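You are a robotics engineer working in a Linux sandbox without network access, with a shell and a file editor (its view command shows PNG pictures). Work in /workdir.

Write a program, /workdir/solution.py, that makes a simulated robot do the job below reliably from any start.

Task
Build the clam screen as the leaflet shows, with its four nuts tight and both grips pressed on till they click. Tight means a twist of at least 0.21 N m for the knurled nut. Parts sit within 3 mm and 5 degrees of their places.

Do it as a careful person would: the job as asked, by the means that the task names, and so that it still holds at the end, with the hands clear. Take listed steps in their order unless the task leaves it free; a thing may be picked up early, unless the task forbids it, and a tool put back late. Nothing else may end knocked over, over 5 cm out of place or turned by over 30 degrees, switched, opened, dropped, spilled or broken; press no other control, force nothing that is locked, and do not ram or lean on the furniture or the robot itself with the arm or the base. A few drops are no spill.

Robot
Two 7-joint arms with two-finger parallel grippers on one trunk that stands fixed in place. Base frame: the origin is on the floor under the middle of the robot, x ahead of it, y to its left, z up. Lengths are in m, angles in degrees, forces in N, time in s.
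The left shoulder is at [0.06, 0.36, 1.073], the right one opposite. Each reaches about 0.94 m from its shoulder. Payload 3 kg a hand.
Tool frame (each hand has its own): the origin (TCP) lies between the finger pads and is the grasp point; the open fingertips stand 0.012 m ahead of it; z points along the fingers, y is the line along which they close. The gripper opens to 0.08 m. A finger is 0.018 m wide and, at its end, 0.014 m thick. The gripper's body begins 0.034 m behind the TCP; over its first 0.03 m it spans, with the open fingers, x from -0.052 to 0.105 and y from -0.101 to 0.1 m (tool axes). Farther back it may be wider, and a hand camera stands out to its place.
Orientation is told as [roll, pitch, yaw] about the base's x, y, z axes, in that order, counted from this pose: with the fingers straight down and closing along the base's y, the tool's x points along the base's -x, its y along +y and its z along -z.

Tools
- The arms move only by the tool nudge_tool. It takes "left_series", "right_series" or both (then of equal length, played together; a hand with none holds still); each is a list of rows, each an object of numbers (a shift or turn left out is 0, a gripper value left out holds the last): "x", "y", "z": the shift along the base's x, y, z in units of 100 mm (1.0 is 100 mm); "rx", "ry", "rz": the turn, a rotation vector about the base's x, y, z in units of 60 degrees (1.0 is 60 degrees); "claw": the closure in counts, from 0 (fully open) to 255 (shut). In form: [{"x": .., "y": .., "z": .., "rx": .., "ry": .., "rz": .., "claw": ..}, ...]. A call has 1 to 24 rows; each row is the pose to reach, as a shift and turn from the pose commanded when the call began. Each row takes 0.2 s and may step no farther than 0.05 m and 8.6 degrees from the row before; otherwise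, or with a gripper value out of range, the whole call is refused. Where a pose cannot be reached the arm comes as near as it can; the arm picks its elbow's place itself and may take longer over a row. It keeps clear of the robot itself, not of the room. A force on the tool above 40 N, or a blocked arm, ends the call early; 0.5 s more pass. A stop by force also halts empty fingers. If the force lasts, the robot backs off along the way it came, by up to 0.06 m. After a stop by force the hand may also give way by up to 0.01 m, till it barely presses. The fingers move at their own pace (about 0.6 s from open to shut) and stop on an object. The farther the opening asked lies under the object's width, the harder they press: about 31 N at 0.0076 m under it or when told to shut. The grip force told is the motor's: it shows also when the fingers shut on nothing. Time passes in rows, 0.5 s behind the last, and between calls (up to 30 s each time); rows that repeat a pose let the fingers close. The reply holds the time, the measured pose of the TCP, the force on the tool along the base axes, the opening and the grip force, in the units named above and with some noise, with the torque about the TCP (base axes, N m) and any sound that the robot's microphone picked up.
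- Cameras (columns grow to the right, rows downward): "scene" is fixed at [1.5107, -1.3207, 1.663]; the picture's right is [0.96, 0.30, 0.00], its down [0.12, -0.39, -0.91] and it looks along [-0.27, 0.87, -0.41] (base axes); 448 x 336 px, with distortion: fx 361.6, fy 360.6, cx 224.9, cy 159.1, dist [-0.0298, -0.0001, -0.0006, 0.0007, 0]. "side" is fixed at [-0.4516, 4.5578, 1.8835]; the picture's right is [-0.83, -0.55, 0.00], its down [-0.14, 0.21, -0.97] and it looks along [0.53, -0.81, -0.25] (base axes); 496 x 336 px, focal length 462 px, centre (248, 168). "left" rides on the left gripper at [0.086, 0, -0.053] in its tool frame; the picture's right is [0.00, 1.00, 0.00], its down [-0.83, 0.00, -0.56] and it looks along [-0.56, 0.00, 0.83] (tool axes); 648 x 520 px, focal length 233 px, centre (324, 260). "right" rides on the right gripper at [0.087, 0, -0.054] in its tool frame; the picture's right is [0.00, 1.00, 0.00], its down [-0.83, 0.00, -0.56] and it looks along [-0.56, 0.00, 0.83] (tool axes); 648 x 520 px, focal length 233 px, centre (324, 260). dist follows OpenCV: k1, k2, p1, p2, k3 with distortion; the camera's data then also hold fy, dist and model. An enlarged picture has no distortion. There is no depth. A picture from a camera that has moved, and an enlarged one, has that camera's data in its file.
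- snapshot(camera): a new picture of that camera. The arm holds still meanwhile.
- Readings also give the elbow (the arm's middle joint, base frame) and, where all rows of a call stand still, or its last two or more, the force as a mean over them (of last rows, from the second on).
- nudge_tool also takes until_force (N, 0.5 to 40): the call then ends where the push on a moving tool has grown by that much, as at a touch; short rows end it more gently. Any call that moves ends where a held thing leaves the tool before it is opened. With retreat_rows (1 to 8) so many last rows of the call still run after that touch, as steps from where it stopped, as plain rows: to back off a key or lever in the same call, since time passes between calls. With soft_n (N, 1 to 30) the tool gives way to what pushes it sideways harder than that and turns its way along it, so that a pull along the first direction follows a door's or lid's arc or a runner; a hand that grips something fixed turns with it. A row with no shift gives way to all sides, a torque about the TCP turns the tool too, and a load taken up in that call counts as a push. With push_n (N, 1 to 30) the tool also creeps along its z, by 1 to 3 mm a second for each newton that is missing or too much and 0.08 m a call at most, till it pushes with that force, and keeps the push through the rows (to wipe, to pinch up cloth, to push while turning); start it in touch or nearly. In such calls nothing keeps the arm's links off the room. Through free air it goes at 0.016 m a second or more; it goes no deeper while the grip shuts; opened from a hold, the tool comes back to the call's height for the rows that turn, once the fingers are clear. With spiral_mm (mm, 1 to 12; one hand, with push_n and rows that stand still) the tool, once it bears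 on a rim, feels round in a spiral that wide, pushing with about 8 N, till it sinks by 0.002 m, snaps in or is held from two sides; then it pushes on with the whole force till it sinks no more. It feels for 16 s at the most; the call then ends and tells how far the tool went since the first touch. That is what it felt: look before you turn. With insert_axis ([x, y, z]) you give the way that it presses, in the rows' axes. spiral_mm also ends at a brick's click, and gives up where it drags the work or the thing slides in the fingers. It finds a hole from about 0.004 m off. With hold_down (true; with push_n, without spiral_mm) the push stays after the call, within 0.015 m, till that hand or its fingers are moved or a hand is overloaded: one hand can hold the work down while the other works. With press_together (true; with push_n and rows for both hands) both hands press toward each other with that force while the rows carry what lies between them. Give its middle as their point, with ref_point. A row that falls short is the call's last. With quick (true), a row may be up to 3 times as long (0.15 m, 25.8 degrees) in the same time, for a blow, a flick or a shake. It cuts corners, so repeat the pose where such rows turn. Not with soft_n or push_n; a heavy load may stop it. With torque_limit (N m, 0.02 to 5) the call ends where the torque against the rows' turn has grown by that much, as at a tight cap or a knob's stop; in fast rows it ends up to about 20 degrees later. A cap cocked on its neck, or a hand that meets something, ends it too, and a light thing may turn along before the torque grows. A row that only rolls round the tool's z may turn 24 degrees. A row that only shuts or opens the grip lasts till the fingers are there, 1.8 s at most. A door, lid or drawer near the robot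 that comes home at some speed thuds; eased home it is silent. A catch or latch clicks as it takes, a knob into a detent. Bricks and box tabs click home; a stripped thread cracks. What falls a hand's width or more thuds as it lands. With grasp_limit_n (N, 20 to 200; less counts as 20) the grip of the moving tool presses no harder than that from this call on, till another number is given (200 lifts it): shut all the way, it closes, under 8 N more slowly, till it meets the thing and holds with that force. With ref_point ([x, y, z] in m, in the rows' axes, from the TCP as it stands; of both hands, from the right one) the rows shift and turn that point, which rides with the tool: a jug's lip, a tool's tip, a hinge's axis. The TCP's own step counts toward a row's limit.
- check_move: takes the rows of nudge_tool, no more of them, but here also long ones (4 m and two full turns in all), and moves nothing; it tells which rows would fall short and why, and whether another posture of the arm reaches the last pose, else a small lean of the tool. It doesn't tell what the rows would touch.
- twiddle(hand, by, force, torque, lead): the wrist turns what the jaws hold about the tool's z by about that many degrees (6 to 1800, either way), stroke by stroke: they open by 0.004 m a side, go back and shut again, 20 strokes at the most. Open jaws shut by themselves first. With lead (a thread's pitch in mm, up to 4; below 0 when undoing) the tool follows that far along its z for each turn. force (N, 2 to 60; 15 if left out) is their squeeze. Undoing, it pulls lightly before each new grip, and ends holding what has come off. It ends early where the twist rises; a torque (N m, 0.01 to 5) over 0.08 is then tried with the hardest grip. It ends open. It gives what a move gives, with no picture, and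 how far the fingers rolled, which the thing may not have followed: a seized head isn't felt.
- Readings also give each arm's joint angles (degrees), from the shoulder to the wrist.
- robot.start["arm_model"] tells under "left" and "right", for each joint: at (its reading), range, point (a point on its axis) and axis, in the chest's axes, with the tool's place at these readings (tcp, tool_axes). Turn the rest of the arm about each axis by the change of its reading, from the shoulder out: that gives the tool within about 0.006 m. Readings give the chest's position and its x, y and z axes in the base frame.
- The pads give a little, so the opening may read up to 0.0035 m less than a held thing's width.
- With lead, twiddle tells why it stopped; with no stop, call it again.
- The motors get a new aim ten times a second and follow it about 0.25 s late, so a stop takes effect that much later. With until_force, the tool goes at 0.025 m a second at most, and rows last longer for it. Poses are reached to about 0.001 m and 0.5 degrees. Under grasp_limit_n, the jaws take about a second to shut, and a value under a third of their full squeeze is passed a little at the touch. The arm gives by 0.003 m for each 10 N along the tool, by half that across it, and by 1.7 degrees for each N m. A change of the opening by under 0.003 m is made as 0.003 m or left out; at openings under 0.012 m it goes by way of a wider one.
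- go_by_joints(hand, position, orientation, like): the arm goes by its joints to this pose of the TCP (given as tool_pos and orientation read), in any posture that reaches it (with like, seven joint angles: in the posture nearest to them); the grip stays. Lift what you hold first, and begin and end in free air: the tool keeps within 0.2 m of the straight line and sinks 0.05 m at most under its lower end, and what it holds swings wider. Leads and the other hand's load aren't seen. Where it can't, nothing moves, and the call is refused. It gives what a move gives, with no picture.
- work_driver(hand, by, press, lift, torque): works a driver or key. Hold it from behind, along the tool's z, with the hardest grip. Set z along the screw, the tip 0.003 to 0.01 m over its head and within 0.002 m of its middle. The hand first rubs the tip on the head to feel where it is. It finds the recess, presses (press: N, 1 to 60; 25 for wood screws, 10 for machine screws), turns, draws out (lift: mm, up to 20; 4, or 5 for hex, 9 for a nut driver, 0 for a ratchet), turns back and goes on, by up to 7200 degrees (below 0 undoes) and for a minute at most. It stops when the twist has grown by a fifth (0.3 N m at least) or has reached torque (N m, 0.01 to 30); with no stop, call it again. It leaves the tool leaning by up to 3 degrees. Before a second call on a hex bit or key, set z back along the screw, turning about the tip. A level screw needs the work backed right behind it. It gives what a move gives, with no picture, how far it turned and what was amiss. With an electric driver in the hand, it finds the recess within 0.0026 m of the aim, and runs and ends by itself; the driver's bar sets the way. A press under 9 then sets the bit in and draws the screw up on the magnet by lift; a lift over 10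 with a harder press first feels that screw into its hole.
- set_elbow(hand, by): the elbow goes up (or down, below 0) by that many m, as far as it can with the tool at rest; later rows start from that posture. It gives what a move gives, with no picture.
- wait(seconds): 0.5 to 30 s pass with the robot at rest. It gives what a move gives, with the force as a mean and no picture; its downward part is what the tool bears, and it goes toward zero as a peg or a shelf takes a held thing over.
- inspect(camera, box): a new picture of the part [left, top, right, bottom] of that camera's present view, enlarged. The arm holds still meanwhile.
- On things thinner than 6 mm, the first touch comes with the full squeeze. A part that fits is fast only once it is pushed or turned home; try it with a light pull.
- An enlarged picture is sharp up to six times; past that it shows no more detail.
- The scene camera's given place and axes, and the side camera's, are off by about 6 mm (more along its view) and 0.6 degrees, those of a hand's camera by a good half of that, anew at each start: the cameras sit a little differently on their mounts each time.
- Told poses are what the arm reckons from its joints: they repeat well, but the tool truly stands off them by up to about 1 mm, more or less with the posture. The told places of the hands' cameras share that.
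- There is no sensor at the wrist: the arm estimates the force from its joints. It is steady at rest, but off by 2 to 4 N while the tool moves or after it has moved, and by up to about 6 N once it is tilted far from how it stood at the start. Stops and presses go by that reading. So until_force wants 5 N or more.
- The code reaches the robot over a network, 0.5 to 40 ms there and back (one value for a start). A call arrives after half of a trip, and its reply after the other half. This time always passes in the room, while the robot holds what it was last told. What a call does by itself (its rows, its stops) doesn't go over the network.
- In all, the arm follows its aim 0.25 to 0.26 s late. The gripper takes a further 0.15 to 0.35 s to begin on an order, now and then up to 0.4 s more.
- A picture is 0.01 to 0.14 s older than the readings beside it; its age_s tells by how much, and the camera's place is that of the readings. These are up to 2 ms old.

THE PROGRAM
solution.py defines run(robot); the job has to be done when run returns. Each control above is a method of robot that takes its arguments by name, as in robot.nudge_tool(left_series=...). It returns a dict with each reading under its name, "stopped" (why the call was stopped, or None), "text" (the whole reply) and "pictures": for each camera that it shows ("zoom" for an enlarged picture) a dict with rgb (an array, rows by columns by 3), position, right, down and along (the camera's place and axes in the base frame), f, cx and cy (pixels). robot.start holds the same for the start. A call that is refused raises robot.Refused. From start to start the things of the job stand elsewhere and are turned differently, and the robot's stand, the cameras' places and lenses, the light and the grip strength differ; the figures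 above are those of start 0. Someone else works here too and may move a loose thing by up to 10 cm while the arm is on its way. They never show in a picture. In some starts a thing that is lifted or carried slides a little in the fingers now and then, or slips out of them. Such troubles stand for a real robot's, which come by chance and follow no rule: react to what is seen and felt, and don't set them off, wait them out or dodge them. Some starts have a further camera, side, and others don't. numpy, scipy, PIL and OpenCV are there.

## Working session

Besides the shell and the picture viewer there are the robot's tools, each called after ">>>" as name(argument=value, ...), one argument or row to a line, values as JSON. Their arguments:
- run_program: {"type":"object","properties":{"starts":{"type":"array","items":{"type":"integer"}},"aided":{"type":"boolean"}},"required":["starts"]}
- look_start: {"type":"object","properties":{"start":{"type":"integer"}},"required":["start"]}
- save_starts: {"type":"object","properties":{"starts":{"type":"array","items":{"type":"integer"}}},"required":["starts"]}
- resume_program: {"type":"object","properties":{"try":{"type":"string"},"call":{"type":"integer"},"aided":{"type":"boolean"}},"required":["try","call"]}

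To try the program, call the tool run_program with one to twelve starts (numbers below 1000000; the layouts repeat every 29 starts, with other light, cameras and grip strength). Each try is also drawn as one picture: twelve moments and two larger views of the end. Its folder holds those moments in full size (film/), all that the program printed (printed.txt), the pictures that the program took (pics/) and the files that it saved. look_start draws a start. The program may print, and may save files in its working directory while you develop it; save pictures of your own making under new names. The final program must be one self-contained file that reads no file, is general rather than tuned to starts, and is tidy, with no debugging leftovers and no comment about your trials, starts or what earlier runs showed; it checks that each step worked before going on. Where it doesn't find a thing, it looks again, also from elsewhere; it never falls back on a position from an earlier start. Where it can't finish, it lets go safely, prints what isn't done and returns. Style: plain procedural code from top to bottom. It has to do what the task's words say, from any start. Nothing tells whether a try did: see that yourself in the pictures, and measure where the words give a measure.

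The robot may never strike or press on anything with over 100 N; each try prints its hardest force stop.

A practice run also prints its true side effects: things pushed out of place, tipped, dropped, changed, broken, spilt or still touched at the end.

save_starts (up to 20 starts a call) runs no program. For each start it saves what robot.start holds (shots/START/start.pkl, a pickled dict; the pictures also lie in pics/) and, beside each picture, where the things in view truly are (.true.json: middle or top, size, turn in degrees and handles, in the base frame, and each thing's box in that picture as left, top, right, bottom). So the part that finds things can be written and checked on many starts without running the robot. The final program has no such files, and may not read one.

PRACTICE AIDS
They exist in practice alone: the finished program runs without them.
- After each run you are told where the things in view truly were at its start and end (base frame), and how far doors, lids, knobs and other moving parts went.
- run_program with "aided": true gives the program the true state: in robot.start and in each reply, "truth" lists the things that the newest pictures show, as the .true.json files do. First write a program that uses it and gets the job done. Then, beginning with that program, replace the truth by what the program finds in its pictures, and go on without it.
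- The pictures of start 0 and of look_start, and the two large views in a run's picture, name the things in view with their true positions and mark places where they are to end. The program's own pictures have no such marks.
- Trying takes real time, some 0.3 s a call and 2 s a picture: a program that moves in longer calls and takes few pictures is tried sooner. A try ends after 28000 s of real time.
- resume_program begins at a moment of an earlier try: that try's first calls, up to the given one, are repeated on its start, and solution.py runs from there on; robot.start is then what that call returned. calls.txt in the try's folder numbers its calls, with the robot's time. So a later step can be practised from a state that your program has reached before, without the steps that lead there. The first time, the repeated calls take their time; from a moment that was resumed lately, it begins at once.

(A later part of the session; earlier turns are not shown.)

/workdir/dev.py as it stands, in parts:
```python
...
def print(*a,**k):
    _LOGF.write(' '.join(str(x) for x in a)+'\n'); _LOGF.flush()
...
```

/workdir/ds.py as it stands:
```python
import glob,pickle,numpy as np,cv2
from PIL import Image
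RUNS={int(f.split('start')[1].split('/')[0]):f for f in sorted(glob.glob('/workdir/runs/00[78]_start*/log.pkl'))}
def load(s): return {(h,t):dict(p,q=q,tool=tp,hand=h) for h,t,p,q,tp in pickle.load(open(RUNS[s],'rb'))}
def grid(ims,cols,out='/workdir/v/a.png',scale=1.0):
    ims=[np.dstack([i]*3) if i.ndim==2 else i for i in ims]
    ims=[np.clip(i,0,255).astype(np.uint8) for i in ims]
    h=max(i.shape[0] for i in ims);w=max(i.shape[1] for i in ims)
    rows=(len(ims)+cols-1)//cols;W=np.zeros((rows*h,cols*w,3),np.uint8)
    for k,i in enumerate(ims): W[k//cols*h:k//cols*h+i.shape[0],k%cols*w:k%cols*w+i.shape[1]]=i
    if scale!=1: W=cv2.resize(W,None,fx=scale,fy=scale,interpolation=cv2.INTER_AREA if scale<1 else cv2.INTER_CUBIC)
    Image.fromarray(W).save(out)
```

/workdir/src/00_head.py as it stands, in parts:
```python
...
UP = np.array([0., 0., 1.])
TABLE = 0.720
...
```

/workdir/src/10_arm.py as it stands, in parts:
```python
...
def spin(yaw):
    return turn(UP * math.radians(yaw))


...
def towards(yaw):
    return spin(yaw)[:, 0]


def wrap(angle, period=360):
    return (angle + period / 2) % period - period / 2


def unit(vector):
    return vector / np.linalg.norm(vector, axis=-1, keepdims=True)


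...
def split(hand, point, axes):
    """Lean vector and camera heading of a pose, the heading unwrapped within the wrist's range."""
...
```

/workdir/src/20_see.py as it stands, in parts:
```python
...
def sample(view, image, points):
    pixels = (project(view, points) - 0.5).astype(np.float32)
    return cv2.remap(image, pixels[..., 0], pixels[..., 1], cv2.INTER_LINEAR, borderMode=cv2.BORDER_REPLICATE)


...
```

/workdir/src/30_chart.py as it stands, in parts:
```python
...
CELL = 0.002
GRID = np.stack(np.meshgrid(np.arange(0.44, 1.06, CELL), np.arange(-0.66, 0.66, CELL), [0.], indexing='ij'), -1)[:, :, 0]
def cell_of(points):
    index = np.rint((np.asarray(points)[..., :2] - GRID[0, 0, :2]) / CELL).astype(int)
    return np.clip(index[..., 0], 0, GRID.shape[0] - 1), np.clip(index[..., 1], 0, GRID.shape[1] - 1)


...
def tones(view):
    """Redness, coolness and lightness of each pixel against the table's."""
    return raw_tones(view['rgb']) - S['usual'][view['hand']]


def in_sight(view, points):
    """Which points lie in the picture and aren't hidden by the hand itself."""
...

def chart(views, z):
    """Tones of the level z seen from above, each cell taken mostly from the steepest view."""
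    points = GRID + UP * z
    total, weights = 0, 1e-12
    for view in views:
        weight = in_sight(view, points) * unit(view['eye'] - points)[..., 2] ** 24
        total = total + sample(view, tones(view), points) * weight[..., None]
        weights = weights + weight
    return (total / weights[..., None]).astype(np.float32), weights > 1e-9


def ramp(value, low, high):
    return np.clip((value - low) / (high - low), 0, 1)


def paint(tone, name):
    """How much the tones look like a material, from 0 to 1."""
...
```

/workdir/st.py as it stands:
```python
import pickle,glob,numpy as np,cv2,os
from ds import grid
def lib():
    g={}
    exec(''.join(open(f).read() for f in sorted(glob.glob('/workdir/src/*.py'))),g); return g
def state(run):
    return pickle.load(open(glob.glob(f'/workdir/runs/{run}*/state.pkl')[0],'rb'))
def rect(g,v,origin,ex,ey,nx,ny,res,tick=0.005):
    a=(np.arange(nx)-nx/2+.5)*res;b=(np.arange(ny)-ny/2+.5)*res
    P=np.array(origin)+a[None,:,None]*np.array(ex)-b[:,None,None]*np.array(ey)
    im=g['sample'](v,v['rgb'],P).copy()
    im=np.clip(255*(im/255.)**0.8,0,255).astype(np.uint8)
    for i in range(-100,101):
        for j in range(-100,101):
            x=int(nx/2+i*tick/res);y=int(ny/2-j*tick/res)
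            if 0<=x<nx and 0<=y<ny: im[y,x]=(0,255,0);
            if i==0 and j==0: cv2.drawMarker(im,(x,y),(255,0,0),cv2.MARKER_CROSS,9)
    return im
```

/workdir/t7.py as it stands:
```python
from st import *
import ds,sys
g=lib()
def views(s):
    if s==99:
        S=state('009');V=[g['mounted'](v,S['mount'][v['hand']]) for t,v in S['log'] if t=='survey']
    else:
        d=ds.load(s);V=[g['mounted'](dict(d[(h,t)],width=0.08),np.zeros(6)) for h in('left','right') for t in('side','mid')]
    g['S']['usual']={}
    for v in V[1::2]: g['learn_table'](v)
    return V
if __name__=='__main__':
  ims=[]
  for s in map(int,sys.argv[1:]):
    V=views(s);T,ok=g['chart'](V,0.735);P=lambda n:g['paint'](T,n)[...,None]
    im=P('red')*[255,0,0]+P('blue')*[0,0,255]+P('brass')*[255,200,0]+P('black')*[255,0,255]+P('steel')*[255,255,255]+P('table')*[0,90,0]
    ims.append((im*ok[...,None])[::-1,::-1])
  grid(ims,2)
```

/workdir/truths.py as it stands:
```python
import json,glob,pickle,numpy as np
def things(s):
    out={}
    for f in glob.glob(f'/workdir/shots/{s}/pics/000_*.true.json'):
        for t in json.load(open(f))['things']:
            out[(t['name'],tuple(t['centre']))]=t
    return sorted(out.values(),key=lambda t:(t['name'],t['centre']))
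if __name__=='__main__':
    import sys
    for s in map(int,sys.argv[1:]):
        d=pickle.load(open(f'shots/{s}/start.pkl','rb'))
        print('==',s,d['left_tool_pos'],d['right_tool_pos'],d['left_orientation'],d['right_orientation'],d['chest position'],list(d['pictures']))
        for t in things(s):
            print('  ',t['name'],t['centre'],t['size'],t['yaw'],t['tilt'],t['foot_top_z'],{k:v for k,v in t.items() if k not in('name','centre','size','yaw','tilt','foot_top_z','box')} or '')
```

View /workdir/v/a.png

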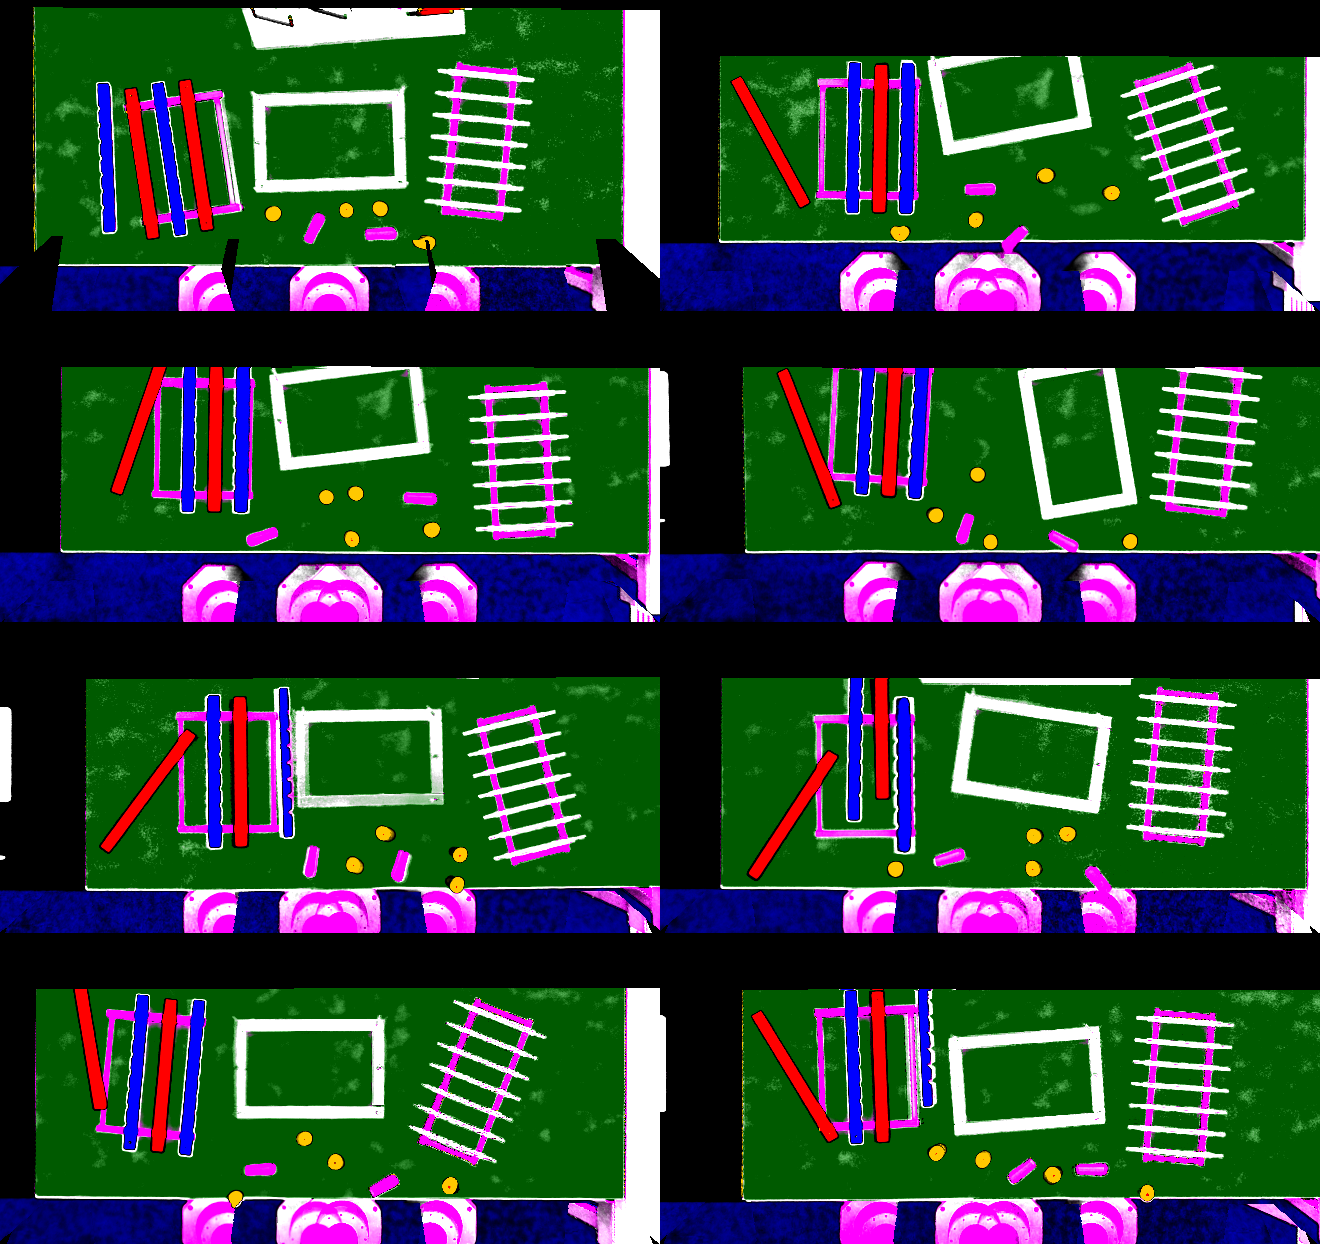

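```bash
cd /workdir && for r in 005 006; do echo == $r; sed -n '/^def run/,$p' runs/${r}_start2/solution.py | head -40; cut -c1-210 runs/${r}_start2/printed.txt | sed 's/ q \[[^]]*\]//' | head -40; done
```

```text
== 005
def run(robot):
    init(robot)
    move('left',[0.6,0.12,1.05],[0,0,0])
    goj('right',[0.6,-0.2,1.0],[0,-56,90])
    snap('right')
    move('left',[0.6,0.12,1.05],[0,0,90],claw=200)
    snap('right')
    move('left',[0.6,0.4,1.05],[0,0,0],claw=0)
    goj('right',[0.69,-0.03,0.85],[0,0,92])
    move('right',[0.69,-0.003,0.80],claw=130,hold=4)
    snap('right')
    move('right',[0.69,-0.003,0.735],step=0.02)
    move('right',claw=255,hold=5)
    snap('right')
    call('wait',seconds=1.0); show('right','wait')
    move('right',[0.69,-0.003,0.745],step=0.005)
    call('wait',seconds=1.0); show('right','wait')
    snap('right')
    move('right',[0.69,-0.003,0.775],step=0.01)
    call('wait',seconds=1.0); show('right','wait')
    snap('right');snap('scene')
    move('right',[0.69,-0.003,0.736],step=0.01)
    move('right',[0.75,-0.003,0.736],step=0.01)
    snap('right')
    move('right',claw=130,hold=5)
    move('right',[0.75,-0.003,0.85])
    # rack: push the near cross piece
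    move('right',[0.60,-0.283,0.85],[0,0,84],claw=255)
    move('right',[0.60,-0.283,0.737],step=0.02)
    move('right',[0.65,-0.283,0.737],step=0.005,until_force=10)
    snap('right')
    move('right',[0.60,-0.283,0.85])
    snap('right')
mv 1.7 left [0.5997, 0.1201, 1.0501] [0.0, 0.0, 0.0] F [-0.2, 0.6, 0.6] T [-0.08, 0.04, -0.1] w 0.0801 0.1 None 
goj 5.3 right [0.6001, -0.1995, 0.9999] [0.0, -55.9, 90.0] F [-0.9, 1.4, -0.7] T [-0.21, -0.03, 0.1] w 0.0801 0.0 None 
mv 8.4 left [0.5999, 0.12, 1.0501] [0.0, -0.1, 89.9] F [0.5, 0.9, 1.4] T [-0.18, 0.01, 0.04] w 0.0176 0.2 None 
mv 11.5 left [0.5996, 0.4002, 1.0493] [-0.2, 0.2, 0.0] F [-1.8, 1.5, 2.8] T [-0.25, -0.32, 0.06] w 0.0795 0.0 None 
goj 14.0 right [0.6899, -0.0296, 0.8502] [-0.1, 0.0, 92.0] F [0.3, -0.2, 0.9] T [0.03, -0.01, 0.04] w 0.0801 0.1 None 
mv 15.7 right [0.6903, -0.0033, 0.7998] [0.2, 0.1, 91.9] F [0.0, 0.2, 1.1] T [-0.05, 0.03, 0.06] w 0.0389 0.0 None 
mv 16.8 right [0.6897, -0.0044, 0.7676] [0.2, 0.1, 91.9] F [0.2, 1.2, 1.9] T [-0.02, -0.01, 0.18] w 0.0389 0.1 None right hand out of reach, approached as far a
mv 19.1 right [0.6897, -0.0044, 0.7677] [0.1, 0.1, 91.9] F [0.0, 1.1, 1.8] T [-0.01, -0.02, 0.18] w 0.0 33.0 None 
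wait 20.6 right [0.6897, -0.0044, 0.7677] [0.1, 0.1, 91.9] F [0.0, 1.2, 2.0] T [-0.01, -0.03, 0.18] w 0.0 32.5 None 
mv 21.8 right [0.6895, -0.0053, 0.7594] [0.2, 0.1, 91.4] F [0.0, 0.7, 1.1] T [0.04, -0.06, 0.1] w 0.0 32.5 None right hand out of reach, approached as far as th
wait 23.3 right [0.6895, -0.0053, 0.7594] [0.2, 0.1, 91.4] F [0.1, 0.8, 1.2] T [0.02, -0.05, 0.11] w 0.0 32.3 None 
mv 24.4 right [0.6895, -0.0032, 0.775] [0.2, 0.1, 91.4] F [0.8, 0.8, -0.4] T [-0.04, -0.09, 0.05] w 0.0 33.1 None 
wait 25.9 right [0.6895, -0.0032, 0.775] [0.2, 0.1, 91.4] F [0.9, 0.8, -0.2] T [-0.04, -0.08, 0.04] w 0.0 32.7 None 
mv 26.9 right [0.6895, -0.0051, 0.7655] [0.2, 0.1, 91.4] F [-1.8, 1.3, 1.1] T [-0.17, -0.28, 0.11] w 0.0 32.2 None right hand out of reach, approached as far as
mv 27.6 right [0.6895, -0.0051, 0.7656] [0.2, 0.1, 91.4] F [-1.8, 1.4, 0.9] T [-0.17, -0.29, 0.11] w 0.0 32.5 None right hand out of reach, approached as far as
mv 29.7 right [0.6895, -0.0051, 0.7656] [0.2, 0.1, 91.4] F [-1.8, 1.3, 1.0] T [-0.16, -0.28, 0.11] w 0.0389 0.1 None 
mv 30.4 right [0.6906, -0.0053, 0.7678] [0.2, 0.1, 91.4] F [-1.6, 1.6, -0.9] T [-0.07, -0.18, 0.08] w 0.0389 0.1 None right hand out of reach, approached as far
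mv 32.9 right [0.6003, -0.2833, 0.85] [-0.1, -0.2, 83.8] F [-1.2, 1.6, 1.3] T [-0.31, -0.19, 0.09] w 0.0 32.2 None 
mv 34.8 right [0.6004, -0.2829, 0.7368] [-0.1, -0.2, 83.8] F [0.2, 0.1, 2.5] T [-0.06, -0.07, 0.07] w 0.0 32.4 None 
mv 37.5 right [0.649, -0.2833, 0.7369] [-0.1, -0.2, 83.8] F [-3.6, 1.0, 1.1] T [-0.24, -0.18, 0.14] w 0.0 32.5 None 
mv 39.0 right [0.6002, -0.2835, 0.8505] [-0.1, -0.2, 83.8] F [0.0, 2.2, -1.0] T [-0.35, -0.02, 0.03] w 0.0 32.8 None 
== 006
def run(robot):
    init(robot)
    move('left',[0.6,0.4,1.05],[0,0,0],claw=0)
    goto('right',[0.69,-0.03,0.85],[0,0,92])
    r=call('check_move',right_series=[dict(z=-1.0),dict(x=1.0,z=-1.0),dict(x=2.0,z=-1.0)]);print(r)
    r=call('check_move',right_series=[dict(z=-1.0),dict(x=-1.0,z=-1.0)]);print({k:v for k,v in r.items() if k!='truth'})
    move('right',[0.69,-0.003,0.80],claw=130,hold=4)
    for d in (0.0003,0.0003,-0.0003,-0.0003,0.001,-0.001):
        call('nudge_tool',right_series=[dict(x=d*10,rz=d*10)]*2); show('right',str(d))
    call('wait',seconds=1.0); show('right','wait')
    move('right',[0.69,-0.003,0.735],step=0.02)
    move('right',claw=255,hold=5)
    snap('right')
    call('wait',seconds=1.0); show('right','wait')
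    move('right',[0.69,-0.003,0.745],step=0.005)
    call('wait',seconds=1.0); show('right','wait')
    snap('right')
    move('right',[0.69,-0.003,0.775],step=0.01)
    call('wait',seconds=1.0); show('right','wait')
    snap('right');snap('scene')
    move('right',[0.69,-0.003,0.736],step=0.01)
    move('right',[0.75,-0.003,0.736],step=0.01)
    snap('right')
    move('right',claw=130,hold=5)
    move('right',[0.72,-0.003,0.85])
mv 1.6 left [0.6003, 0.4004, 1.0499] [0.0, -0.1, 0.0] F [0.1, 0.7, 0.6] T [-0.07, 0.02, -0.1] w 0.0801 0.1 None 
ik [[ 28.  44.   0.  87.  -0.  49. -64.]] [55.3]
goj 4.2 right [0.6901, -0.03, 0.8499] [0.1, 0.1, 92.3] F [-0.6, 0.1, -0.5] T [-0.06, -0.03, 0.11] w 0.0801 0.1 None 
{'stopped': None, 'text': 'right hand would fall short: row 2, 3 (row 2: the arm is stretched; short by 0.003 m and 0.0 degrees; no clear posture reaches the last pose from here)', 'right hand would fall short'
{'stopped': None, 'text': 'every row is in reach', 'every row is in reach': '', 'pictures': {}}
mv 5.9 right [0.6898, -0.003, 0.8002] [0.0, -0.2, 92.2] F [0.0, 1.6, -0.2] T [-0.3, 0.01, 0.17] w 0.0392 0.1 None 
0.0003 6.8 right [0.6898, -0.003, 0.8004] [0.0, -0.2, 92.2] F [0.0, 1.5, -0.2] T [-0.29, 0.01, 0.17] w 0.0392 0.0 None 
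0.0003 7.7 right [0.6908, -0.0032, 0.8] [0.0, -0.2, 92.2] F [-0.6, 2.0, 0.8] T [-0.33, -0.1, 0.15] w 0.0392 0.1 None 
-0.0003 8.6 right [0.6896, -0.0031, 0.8002] [0.0, -0.2, 92.2] F [-0.4, 2.0, 0.8] T [-0.37, -0.12, 0.18] w 0.0392 0.1 None 
-0.0003 9.5 right [0.6897, -0.0032, 0.8001] [0.0, -0.2, 92.2] F [-0.2, 2.1, 0.7] T [-0.38, -0.09, 0.18] w 0.0392 0.0 None 
0.001 10.4 right [0.6909, -0.0033, 0.8002] [0.0, -0.2, 92.7] F [-0.6, 2.2, 0.3] T [-0.38, -0.13, 0.2] w 0.0392 0.0 None 
-0.001 11.3 right [0.6899, -0.0032, 0.8] [0.0, -0.2, 92.2] F [0.7, 1.8, 0.5] T [-0.35, -0.01, 0.12] w 0.0392 0.1 None 
wait 12.8 right [0.6899, -0.0032, 0.8] [0.0, -0.2, 92.2] F [0.7, 1.8, 0.5] T [-0.34, -0.01, 0.12] w 0.0392 0.0 None 
mv 14.3 right [0.6898, -0.0027, 0.7347] [0.0, -0.2, 92.2] F [-0.4, -0.5, 1.1] T [0.08, -0.12, 0.11] w 0.0392 0.0 None 
mv 16.5 right [0.69, -0.0027, 0.7348] [0.0, -0.2, 91.9] F [-0.5, -0.4, 1.3] T [0.16, -0.36, -0.02] w 0.0238 42.4 None 
wait 18.0 right [0.69, -0.0027, 0.7348] [0.0, -0.2, 91.9] F [-0.1, -0.3, 2.0] T [0.13, 0.08, 0.19] w 0.0238 42.2 None 
mv 19.3 right [0.6887, -0.0032, 0.7411] [1.4, -0.1, 92.0] F [-1.0, 0.8, -12.7] T [-0.19, 0.53, 0.05] w 0.0241 41.6 None 
wait 20.8 right [0.6892, -0.0036, 0.7417] [1.3, -0.2, 92.1] F [-1.0, 1.3, -12.0] T [-0.32, 0.49, 0.02] w 0.0241 42.2 None 
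mv 22.3 right [0.6899, -0.0029, 0.7786] [0.5, 0.0, 91.7] F [-0.9, -0.8, -11.1] T [-0.09, 0.46, 0.1] w 0.0266 41.7 None 
wait 23.8 right [0.69, -0.0029, 0.7787] [0.5, 0.0, 91.7] F [-0.6, -0.2, -10.3] T [-0.17, 0.55, 0.01] w 0.0266 42.0 None 
mv 25.6 right [0.6912, -0.0025, 0.7405] [-0.4, 0.0, 91.7] F [-2.1, 0.0, 0.8] T [-0.07, -0.21, -0.18] w 0.0238 42.1 None 
mv 27.1 right [0.724, -0.0014, 0.7394] [-0.1, 0.0, 91.9] F [-0.8, -0.3, -2.6] T [-0.3, 0.05, 0.3] w 0.0238 41.8 stopped in row 5 (right hand): the force on the tool 
mv 30.0 right [0.7233, -0.0018, 0.7394] [-0.2, 0.1, 91.9] F [0.7, 0.3, 1.2] T [-0.01, -0.07, 0.1] w 0.0389 0.0 None stops so far: 1, the hardest at 40 N
mv 31.3 right [0.7205, -0.0013, 0.8501] [0.0, -0.1, 91.9] F [0.1, 0.9, 1.6] T [-0.1, -0.11, 0.19] w 0.0389 0.1 None stops so far: 1, the hardest at 40 N
```

```bash
cd /workdir
python3 - <<'E'
import re
s=open('src/30_chart.py').read()
a=s.index('def chart(');b=s.index('def ramp(')
s=s[:a]+s[b:]
s+='''def chart(views, z, *materials):
    """Where the materials show on the level z, each cell taken mostly from the steepest view."""
    points = GRID + UP * z
    total, weights = 0, 1e-9
    for view in views:
        weight = in_sight(view, points) * unit(view['eye'] - points)[..., 2] ** 20
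        total = total + sample(view, layer(view, materials), points) * weight
        weights = weights + weight
    return (total / weights).astype(np.float32)


def layer(view, materials):
    tone = tones(view)
    return np.max([paint(tone, name) for name in materials], 0)


def table_top(views):
    """Distance of each cell from the table's rim, zero off the table."""
    labels, count = ndimage.label(ndimage.binary_opening(chart(views, TABLE, 'table') > 0.5, iterations=3))
    large = np.isin(labels, 1 + np.flatnonzero(np.bincount(labels.ravel())[1:] > 3000))
    hull = cv2.convexHull(cv2.findNonZero(large.astype(np.uint8)))
    return ndimage.distance_transform_edt(cv2.fillConvexPoly(np.zeros(large.shape, np.uint8), hull, 1)) * CELL


def matches(image, inner, outer, count, least, allowed):
    """Places (x, y, yaw, score) where the image fills the region `inner` and leaves `outer` empty.

    The regions are functions of the distances from the middle, along and across; each find is blanked out.
    """
    ticks = np.arange(-95, 96) * CELL
    x, y = np.meshgrid(ticks, ticks, indexing='ij')
    size = int(np.hypot(x, y)[outer(np.abs(x), np.abs(y))].max() / CELL) + 1
    x, y = (a[95 - size:96 + size, 95 - size:96 + size] for a in (x, y))
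    rows, columns = np.nonzero(ndimage.maximum_filter(image, 9) * allowed > 0.5)
    found = []
    if not len(rows):
        return found
    window = np.s_[max(0, rows.min() - size):rows.max() + size, max(0, columns.min() - size):columns.max() + size]
    best, angles = np.full(image[window].shape, -1.), np.zeros(image[window].shape)
    for yaw in np.arange(0, 180, 150 / size):
        cos, sin, _ = towards(yaw)
        along, across = np.abs(x * cos + y * sin), np.abs(y * cos - x * sin)
        core = inner(along, across)
        rim = outer(along, across) & ~core
        score = cv2.filter2D(image[window], -1, core / core.sum() - rim / rim.sum(), borderType=cv2.BORDER_CONSTANT)
        angles[score > best] = yaw
        best = np.maximum(best, score)
    best[~allowed[window]] = -1
    while len(found) < count and best.max() > least:
        cell = np.unravel_index(best.argmax(), best.shape)
        found.append((*GRID[window][cell][:2], angles[cell], best[cell]))
        local = np.abs((GRID[window] - GRID[window][cell]) @ spin(angles[cell]))
        same_way = np.abs(wrap(angles - angles[cell], 180)) < 30
        best[outer(local[..., 0] / 1.5, local[..., 1]) & same_way | outer(local[..., 0], local[..., 1] * 2)] = -1
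    return found


def oblong(length, width):
    return lambda along, across: (along < length / 2) & (across < width / 2)


def ring(width):
    return lambda along, across: np.abs(np.maximum(along - 0.138, across - 0.085)) < width / 2


'''
open('src/30_chart.py','w').write(s)
E
cat > t8.py <<'E'
from t7 import *
from truths import things
import time
globals().update({k:g[k] for k in('chart','matches','oblong','ring','table_top','wrap')})
for s in [99]+list(ds.RUNS):
    V=views(s);t0=time.time();top=table_top(V);on=top>0;T=things(2 if s==99 else s);near=g['ndimage'].binary_dilation(on,iterations=14)
    R={}
    R['screen frame']=matches(chart(V,0.738,'steel')*on,ring(0.02),ring(0.05),2,0.1,on)
    R['notched strip']=matches(chart(V,0.738,'blue')*on,oblong(0.296,0.018),oblong(0.32,0.044),3,0.1,on)
    R['clamp strip']=matches(chart(V,0.734,'red'),oblong(0.296,0.018),oblong(0.32,0.044),3,0.1,on)
    R['screen bar']=matches(chart(V,0.738,'steel')*on,oblong(0.19,0.008),oblong(0.206,0.022),9,0.1,on)
    R['hand grip']=matches(chart(V,0.732,'black')*np.where(on,1,0.5),oblong(0.058,0.021),oblong(0.076,0.04),4,0.1,on)
    o='%d %.1fs '%(s,time.time()-t0)
    for n,r in R.items():
        o+='| '+n.split()[-1]+' '
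        for x,y,yaw,sc in r:
            c=[t for t in T if t['name']==n];t=min(c,key=lambda t:np.hypot(t['centre'][0]-x,t['centre'][1]-y))
            e=np.hypot(t['centre'][0]-x,t['centre'][1]-y)*1000
            o+='%.2f(%s) '%(sc,'%.0f'%e if e<60 else 'X')
    print(o)
E
python3 t8.py
```

```text
99 2.7s | frame | strip 0.85(3) 0.84(1) 0.18(X) | strip 0.76(3) 0.74(6) 0.18(X) | bar 0.78(X) 0.78(X) 0.73(1) 0.72(0) 0.72(1) 0.71(1) 0.71(0) 0.70(1) 0.69(1) | grip 0.85(0) 0.82(1) 0.64(X) 0.61(X) 
0 2.8s | frame | strip 0.83(4) 0.72(4) 0.18(X) | strip 0.84(2) 0.75(5) 0.17(X) | bar 0.73(2) 0.71(1) 0.70(1) 0.69(1) 0.69(3) 0.67(2) 0.64(2) 0.61(X) 0.55(X) | grip 0.83(3) 0.75(4) 0.66(X) 0.65(X) 
1 2.7s | frame | strip 0.82(8) 0.72(6) 0.18(X) | strip 0.75(1) 0.74(11) 0.18(X) | bar 0.69(X) 0.68(1) 0.68(2) 0.68(1) 0.66(1) 0.64(X) 0.64(2) 0.63(1) 0.59(2) | grip 0.86(0) 0.83(1) 0.67(X) 0.62(X) 
2 2.7s | frame | strip 0.84(1) 0.84(3) 0.18(X) | strip 0.77(3) 0.75(1) 0.18(X) | bar 0.74(X) 0.72(2) 0.71(0) 0.70(1) 0.69(X) 0.69(3) 0.67(2) 0.66(1) 0.64(3) | grip 0.83(0) 0.74(3) 0.67(X) 0.61(X) 
3 2.6s | frame | strip 0.75(1) 0.73(2) 0.16(X) | strip 0.69(6) 0.69(2) 0.17(X) | bar 0.77(5) 0.76(5) 0.75(4) 0.74(4) 0.73(3) 0.73(3) 0.70(3) 0.50(X) 0.43(X) | grip 0.77(3) 0.74(4) 0.56(X) 0.55(X) 
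4 2.5s | frame | strip 0.71(32) 0.67(31) 0.17(X) | strip 0.84(2) 0.65(12) 0.17(X) | bar 0.77(2) 0.75(4) 0.75(2) 0.73(4) 0.72(4) 0.71(1) 0.70(2) 0.51(X) 0.50(X) | grip 0.83(3) 0.81(4) 0.56(X) 0.54(X) 
5 2.7s | frame | strip 0.84(1) 0.74(2) 0.18(X) | strip 0.78(3) 0.78(0) 0.18(X) | bar 0.75(5) 0.72(X) 0.72(6) 0.71(4) 0.71(5) 0.70(6) 0.68(6) 0.66(X) 0.65(5) | grip 0.78(1) 0.73(1) 0.69(X) 0.65(X) 
6 2.6s | frame | strip 0.83(1) 0.83(1) 0.17(X) | strip 0.78(2) 0.75(3) 0.17(X) | bar 0.71(X) 0.71(X) 0.64(6) 0.64(5) 0.64(4) 0.61(6) 0.60(6) 0.59(6) 0.58(6) | grip 0.84(3) 0.79(6) 0.53(X) 0.52(X) 
7 2.8s | frame | strip 0.78(5) 0.65(6) 0.18(X) | strip 0.83(6) 0.72(6) 0.19(X) | bar 0.81(8) 0.81(10) 0.79(11) 0.79(7) 0.78(9) 0.76(6) 0.72(7) 0.52(X) 0.49(X) | grip 0.72(X) 0.69(6) 0.69(5) 0.66(X) 
8 2.7s | frame | strip 0.86(6) 0.78(2) 0.18(X) | strip 0.77(2) 0.65(8) 0.17(42) | bar 0.76(X) 0.75(X) 0.73(2) 0.73(2) 0.72(3) 0.72(1) 0.69(2) 0.69(1) 0.68(2) | grip 0.80(1) 0.72(4) 0.71(X) 0.63(X) 
9 2.8s | frame | strip 0.80(14) 0.71(4) 0.17(X) | strip 0.84(5) 0.61(16) 0.17(X) | bar 0.73(2) 0.72(X) 0.71(X) 0.70(4) 0.70(2) 0.69(2) 0.69(X) 0.67(3) 0.67(4) | grip 0.80(2) 0.73(2) 0.63(X) 0.56(X) 
15 2.9s | frame | strip 0.82(4) 0.81(4) 0.17(X) | strip 0.76(10) 0.65(44) 0.18(X) | bar 0.77(X) 0.67(X) 0.64(5) 0.61(5) 0.61(5) 0.58(3) 0.58(X) 0.55(3) 0.55(X) | grip 0.85(2) 0.80(1) 0.78(X) 0.66(X) 
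16 2.7s | frame | strip 0.82(4) 0.75(2) 0.17(X) | strip 0.77(2) 0.75(5) 0.18(X) | bar 0.74(6) 0.74(6) 0.73(6) 0.72(X) 0.69(5) 0.69(6) 0.69(X) 0.68(6) 0.65(5) | grip 0.83(4) 0.72(4) 0.67(X) 0.63(X) 
17 2.9s | frame | strip 0.75(13) 0.67(6) 0.17(X) | strip 0.79(8) 0.67(6) 0.17(X) | bar 0.76(3) 0.73(2) 0.73(6) 0.73(4) 0.71(3) 0.70(1) 0.69(2) 0.51(X) 0.49(X) | grip 0.81(6) 0.71(2) 0.68(X) 0.58(X) 
21 2.9s | frame | strip 0.80(7) 0.69(3) 0.18(X) | strip 0.82(4) 0.73(7) 0.16(X) | bar 0.75(1) 0.74(3) 0.72(2) 0.72(2) 0.72(1) 0.71(2) 0.69(1) 0.60(X) 0.54(X) | grip 0.88(1) 0.85(2) 0.76(X) 0.67(X) 
22 2.9s | frame | strip 0.89(2) 0.72(3) 0.17(X) | strip 0.77(4) 0.71(3) 0.18(X) | bar 0.75(3) 0.75(4) 0.74(4) 0.72(6) 0.72(2) 0.70(2) 0.65(2) 0.48(X) 0.47(X) | grip 0.87(4) 0.86(2) 0.65(X) 0.62(X) 
25 2.7s | frame | strip 0.81(3) 0.72(3) 0.18(X) | strip 0.82(3) 0.72(1) 0.17(X) | bar 0.72(3) 0.70(2) 0.69(5) 0.67(4) 0.66(4) 0.65(5) 0.63(3) 0.57(X) 0.56(X) | grip 0.85(1) 0.83(2) 0.65(X) 0.61(X) 
27 2.8s | frame | strip 0.82(4) 0.76(2) 0.17(X) | strip 0.83(4) 0.75(2) 0.19(X) | bar 0.74(3) 0.73(3) 0.71(4) 0.70(4) 0.67(X) 0.67(5) 0.65(4) 0.63(4) 0.55(X) | grip 0.89(2) 0.78(3) 0.64(X) 0.54(X) 
28 2.9s | frame | strip 0.81(3) 0.60(36) 0.16(X) | strip 0.83(4) 0.76(1) 0.17(X) | bar 0.69(5) 0.67(4) 0.66(5) 0.65(4) 0.65(5) 0.63(3) 0.63(4) 0.46(X) 0.45(X) | grip 0.82(3) 0.75(3) 0.73(X) 0.68(X) <string>:419: RuntimeWarning: invalid value encountered in divide
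```

```bash
cd /workdir && python3 - <<'E'
s=open('src/30_chart.py').read()
a=s.index('def matches(')
s=s[:a]+'''def matches(image, shape, radius, count, least, allowed):
    """Places (x, y, yaw, score) where the image fills a shape and leaves the zones round it empty.

    shape(along, across) gives the zones, the filled one first, from the distances to its middle.
    """
    size = int(radius / CELL) + 1
    x, y = np.mgrid[-size:size + 1, -size:size + 1] * CELL
    rows, columns = np.nonzero(image > 0.5)
    found = []
    if not len(rows):
        return found
    window = np.s_[max(0, rows.min() - size):rows.max() + size, max(0, columns.min() - size):columns.max() + size]
    best, angles = np.full(image[window].shape, -1.), np.zeros(image[window].shape)
    for yaw in np.arange(0, 180, 180 / size):
        cos, sin, _ = towards(yaw)
        means = [cv2.filter2D(image[window], -1, zone / zone.sum(), borderType=cv2.BORDER_CONSTANT)
                 for zone in shape(np.abs(x * cos + y * sin), np.abs(y * cos - x * sin))]
        score = means[0] - np.max(means[1:], 0)
        angles[score > best] = yaw
        best = np.maximum(best, score)
    best[~allowed[window]] = -1
    while len(found) < count and best.max() > least:
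        cell = np.unravel_index(best.argmax(), best.shape)
        found.append((*GRID[window][cell][:2], angles[cell], best[cell]))
        along, across, _ = np.abs((GRID[window] - GRID[window][cell]) @ spin(angles[cell])).transpose(2, 0, 1)
        same_way = np.abs(wrap(angles - angles[cell], 180)) < 20
        best[shape(along / 1.6, across / 1.6)[0] & same_way | shape(along * 1.5, across)[0]] = -1
    return found


def oblong(length, width, gap, ends=False):
    def zones(along, across):
        along, across = along - length / 2, across - width / 2
        core, beyond = (along < 0) & (across < 0), np.maximum(along, across) < gap
        if ends:
            return core, beyond & (across > 0.002) & (along < 0), beyond & (along > 0.003) & (across < 0)
        return core, beyond & ~core
    return zones


def ring(along, across):
    off = np.abs(np.maximum(along - 0.138, across - 0.085))
    return off < 0.01, (off > 0.013) & (off < 0.025)


def disc(radius):
    size = int(radius / CELL)
    return (np.hypot(*np.mgrid[-size:size + 1, -size:size + 1]) * CELL <= radius).astype(np.uint8)


'''
open('src/30_chart.py','w').write(s)
E
cat > t8.py <<'E'
from t7 import *
from truths import things
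import time
globals().update({k:g[k] for k in('chart','matches','oblong','ring','table_top','wrap','disc')})
for s in [99]+list(ds.RUNS):
    V=views(s);t0=time.time();top=table_top(V);on=top>0.004;T=things(2 if s==99 else s)
    R={}
    st=chart(V,0.738,'steel')*on
    R['screen frame']=matches(st,ring,0.2,2,0.1,on)
    R['notched strip']=matches(chart(V,0.738,'blue')*on,oblong(0.296,0.018,0.012),0.162,3,0.1,on)
    R['clamp strip']=matches(chart(V,0.734,'red'),oblong(0.296,0.018,0.012),0.162,3,0.1,on)
    R['screen bar']=matches(st-cv2.morphologyEx(st,cv2.MORPH_OPEN,disc(0.009)),oblong(0.19,0.008,0.008),0.105,8,0.1,on)
    R['hand grip']=matches(chart(V,0.732,'black')*np.where(on,1,0.5).astype(np.float32),oblong(0.058,0.02,0.012,True),0.048,3,0.1,on)
    o='%d %.1fs '%(s,time.time()-t0)
    for n,r in R.items():
        o+='| '+n.split()[-1]+' '
        for x,y,yaw,sc in r:
            c=[t for t in T if t['name']==n];t=min(c,key=lambda t:np.hypot(t['centre'][0]-x,t['centre'][1]-y))
            e=np.hypot(t['centre'][0]-x,t['centre'][1]-y)*1000
            o+='%.2f(%s) '%(sc,'%.0f'%e if e<60 else 'X')
    print(o)
E
python3 t8.py
```

```text
99 5.8s | frame 0.91(2) 0.91(2) | strip 0.85(3) 0.84(1) 0.22(X) | strip 0.74(3) 0.72(1) 0.22(X) | bar 0.91(X) 0.87(X) 0.75(1) 0.73(0) 0.71(1) 0.71(0) 0.71(1) 0.70(1) | grip 0.93(0) 0.90(1) 0.65(X) 
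0 5.4s | frame 0.69(3) 0.69(3) | strip 0.81(5) 0.70(4) 0.23(X) | strip 0.83(2) 0.73(5) 0.23(X) | bar 0.81(2) 0.79(1) 0.78(1) 0.77(3) 0.77(1) 0.74(0) 0.73(X) 0.71(2) | grip 0.89(3) 0.75(4) 0.66(X) 
1 5.5s | frame 0.87(0) 0.87(0) | strip 0.81(8) 0.71(6) 0.23(X) | strip 0.73(5) 0.73(24) 0.23(X) | bar 0.81(X) 0.78(X) 0.68(1) 0.67(3) 0.67(2) 0.66(2) 0.64(3) 0.63(3) | grip 0.91(1) 0.89(0) 0.67(X) 
2 6.0s | frame 0.90(2) 0.90(2) | strip 0.84(1) 0.84(3) 0.22(X) | strip 0.75(5) 0.73(3) 0.23(X) | bar 0.87(X) 0.83(X) 0.75(2) 0.75(2) 0.72(1) 0.72(3) 0.69(4) 0.67(1) | grip 0.84(3) 0.80(3) 0.68(X) 
3 5.7s | frame 0.89(5) 0.89(5) | strip 0.73(1) 0.71(2) 0.21(X) | strip 0.67(2) 0.67(6) 0.23(X) | bar 0.73(5) 0.72(3) 0.72(5) 0.71(4) 0.69(4) 0.68(4) 0.67(3) 0.48(X) | grip 0.84(2) 0.81(4) 0.57(X) 
4 5.1s | frame 0.87(1) 0.87(1) | strip 0.69(32) 0.65(37) 0.24(X) | strip 0.83(4) 0.63(18) 0.23(X) | bar 0.72(2) 0.72(4) 0.72(2) 0.71(2) 0.70(4) 0.69(4) 0.68(1) 0.49(X) | grip 0.92(1) 0.89(3) 0.59(X) 
5 6.3s | frame 0.89(3) 0.89(3) | strip 0.82(1) 0.71(6) 0.26(X) | strip 0.76(1) 0.75(3) 0.25(X) | bar 0.85(X) 0.81(X) 0.77(5) 0.74(6) 0.74(5) 0.74(4) 0.72(6) 0.71(6) | grip 0.84(1) 0.80(1) 0.69(X) 
6 5.4s | frame 0.93(1) 0.93(1) | strip 0.81(1) 0.80(1) 0.25(X) | strip 0.76(2) 0.73(3) 0.25(X) | bar 0.86(X) 0.72(X) 0.69(4) 0.68(5) 0.68(6) 0.65(6) 0.62(6) 0.61(6) | grip 0.91(2) 0.88(6) 0.53(X) 
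7 6.0s | frame 0.77(7) 0.77(7) | strip 0.78(5) 0.64(6) 0.22(X) | strip 0.82(6) 0.70(6) 0.23(X) | bar 0.72(10) 0.72(9) 0.71(8) 0.71(11) 0.70(7) 0.69(7) 0.69(6) 0.53(X) | grip 0.77(5) 0.75(X) 0.72(6) 
8 5.7s | frame 0.95(1) 0.95(1) | strip 0.82(6) 0.77(2) 0.26(X) | strip 0.76(2) 0.64(18) 0.22(X) | bar 0.90(X) 0.89(X) 0.76(2) 0.76(2) 0.75(3) 0.75(1) 0.72(1) 0.72(2) | grip 0.87(1) 0.76(4) 0.75(X) 
9 5.8s | frame 0.89(2) 0.89(2) | strip 0.80(14) 0.71(4) 0.22(X) | strip 0.82(5) 0.60(18) 0.23(X) | bar 0.84(X) 0.80(X) 0.76(2) 0.76(2) 0.75(6) 0.74(2) 0.72(3) 0.69(4) | grip 0.85(2) 0.79(2) 0.60(X) 
15 5.7s | frame 0.90(4) 0.90(4) | strip 0.80(4) 0.79(4) 0.25(X) | strip 0.74(8) 0.64(23) 0.25(X) | bar 0.85(X) 0.72(X) 0.68(5) 0.66(5) 0.64(5) 0.63(3) 0.60(1) 0.59(3) | grip 0.89(2) 0.88(1) 0.79(X) 
16 5.7s | frame 0.84(4) 0.84(4) | strip 0.79(4) 0.72(2) 0.25(X) | strip 0.76(2) 0.73(5) 0.22(X) | bar 0.82(X) 0.74(X) 0.73(6) 0.73(6) 0.70(5) 0.68(5) 0.66(6) 0.66(6) | grip 0.91(4) 0.80(4) 0.56(X) 
17 5.6s | frame 0.91(4) 0.91(4) | strip 0.75(13) 0.67(6) 0.21(X) | strip 0.78(8) 0.67(6) 0.24(X) | bar 0.76(4) 0.74(4) 0.74(2) 0.73(4) 0.71(0) 0.71(3) 0.69(1) 0.55(X) | grip 0.93(6) 0.72(X) 0.70(2) 
21 5.9s | frame 0.90(2) 0.90(2) | strip 0.78(7) 0.66(3) 0.25(X) | strip 0.80(4) 0.71(5) 0.24(X) | bar 0.78(1) 0.77(3) 0.75(3) 0.75(2) 0.75(1) 0.74(X) 0.74(2) 0.72(1) | grip 0.97(2) 0.95(1) 0.78(X) 
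22 5.6s | frame 0.90(5) 0.90(5) | strip 0.87(2) 0.72(3) 0.24(X) | strip 0.76(5) 0.70(3) 0.25(X) | bar 0.78(3) 0.76(4) 0.75(2) 0.75(6) 0.72(2) 0.71(2) 0.66(2) 0.51(X) | grip 0.96(4) 0.94(2) 0.62(X) 
25 5.3s | frame 0.92(2) 0.92(2) | strip 0.80(4) 0.71(3) 0.23(X) | strip 0.81(3) 0.70(1) 0.22(X) | bar 0.74(3) 0.72(2) 0.71(5) 0.70(X) 0.69(4) 0.67(4) 0.67(5) 0.66(X) | grip 0.91(2) 0.90(2) 0.65(X) 
27 5.7s | frame 0.94(3) 0.94(3) | strip 0.81(4) 0.73(3) 0.22(X) | strip 0.81(4) 0.73(2) 0.24(X) | bar 0.78(3) 0.74(4) 0.74(3) 0.74(4) 0.73(X) 0.70(4) 0.69(4) 0.59(4) | grip 0.95(2) 0.85(3) 0.59(X) 
28 5.6s | frame 0.92(2) 0.92(2) | strip 0.80(3) 0.61(40) 0.21(X) | strip 0.82(4) 0.74(1) 0.26(X) | bar 0.74(5) 0.72(5) 0.70(5) 0.70(3) 0.70(4) 0.68(4) 0.67(7) 0.46(X) | grip 0.88(1) 0.84(3) 0.75(X) 
```

```bash
cd /workdir && cat > t9.py <<'E'
from t7 import *
globals().update({k:g[k] for k in('chart','matches','oblong','ring','table_top','wrap','disc','cell_of')})
ims=[]
for s in map(int,sys.argv[1:]):
    V=views(s);top=table_top(V);on=top>0.004
    st=chart(V,0.738,'steel')*on;st=st-cv2.morphologyEx(st,cv2.MORPH_OPEN,disc(0.009))
    bl=chart(V,0.732,'black')*np.where(on,1,0.5).astype(np.float32)
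    for im,r in((st,matches(st,oblong(0.19,0.008,0.008),0.105,8,0.1,on)),(bl,matches(bl,oblong(0.058,0.02,0.012,True),0.048,3,0.1,on))):
        im=np.dstack([im*255]*3).astype(np.uint8).copy()
        for x,y,_,_ in r: i,j=cell_of([x,y]);cv2.circle(im,(int(j),int(i)),3,(255,0,0),-1)
        ims.append(im[::-1,::-1])
grid(ims,2)
E
python3 t9.py 99 15 21
```

```text
(no output)
```

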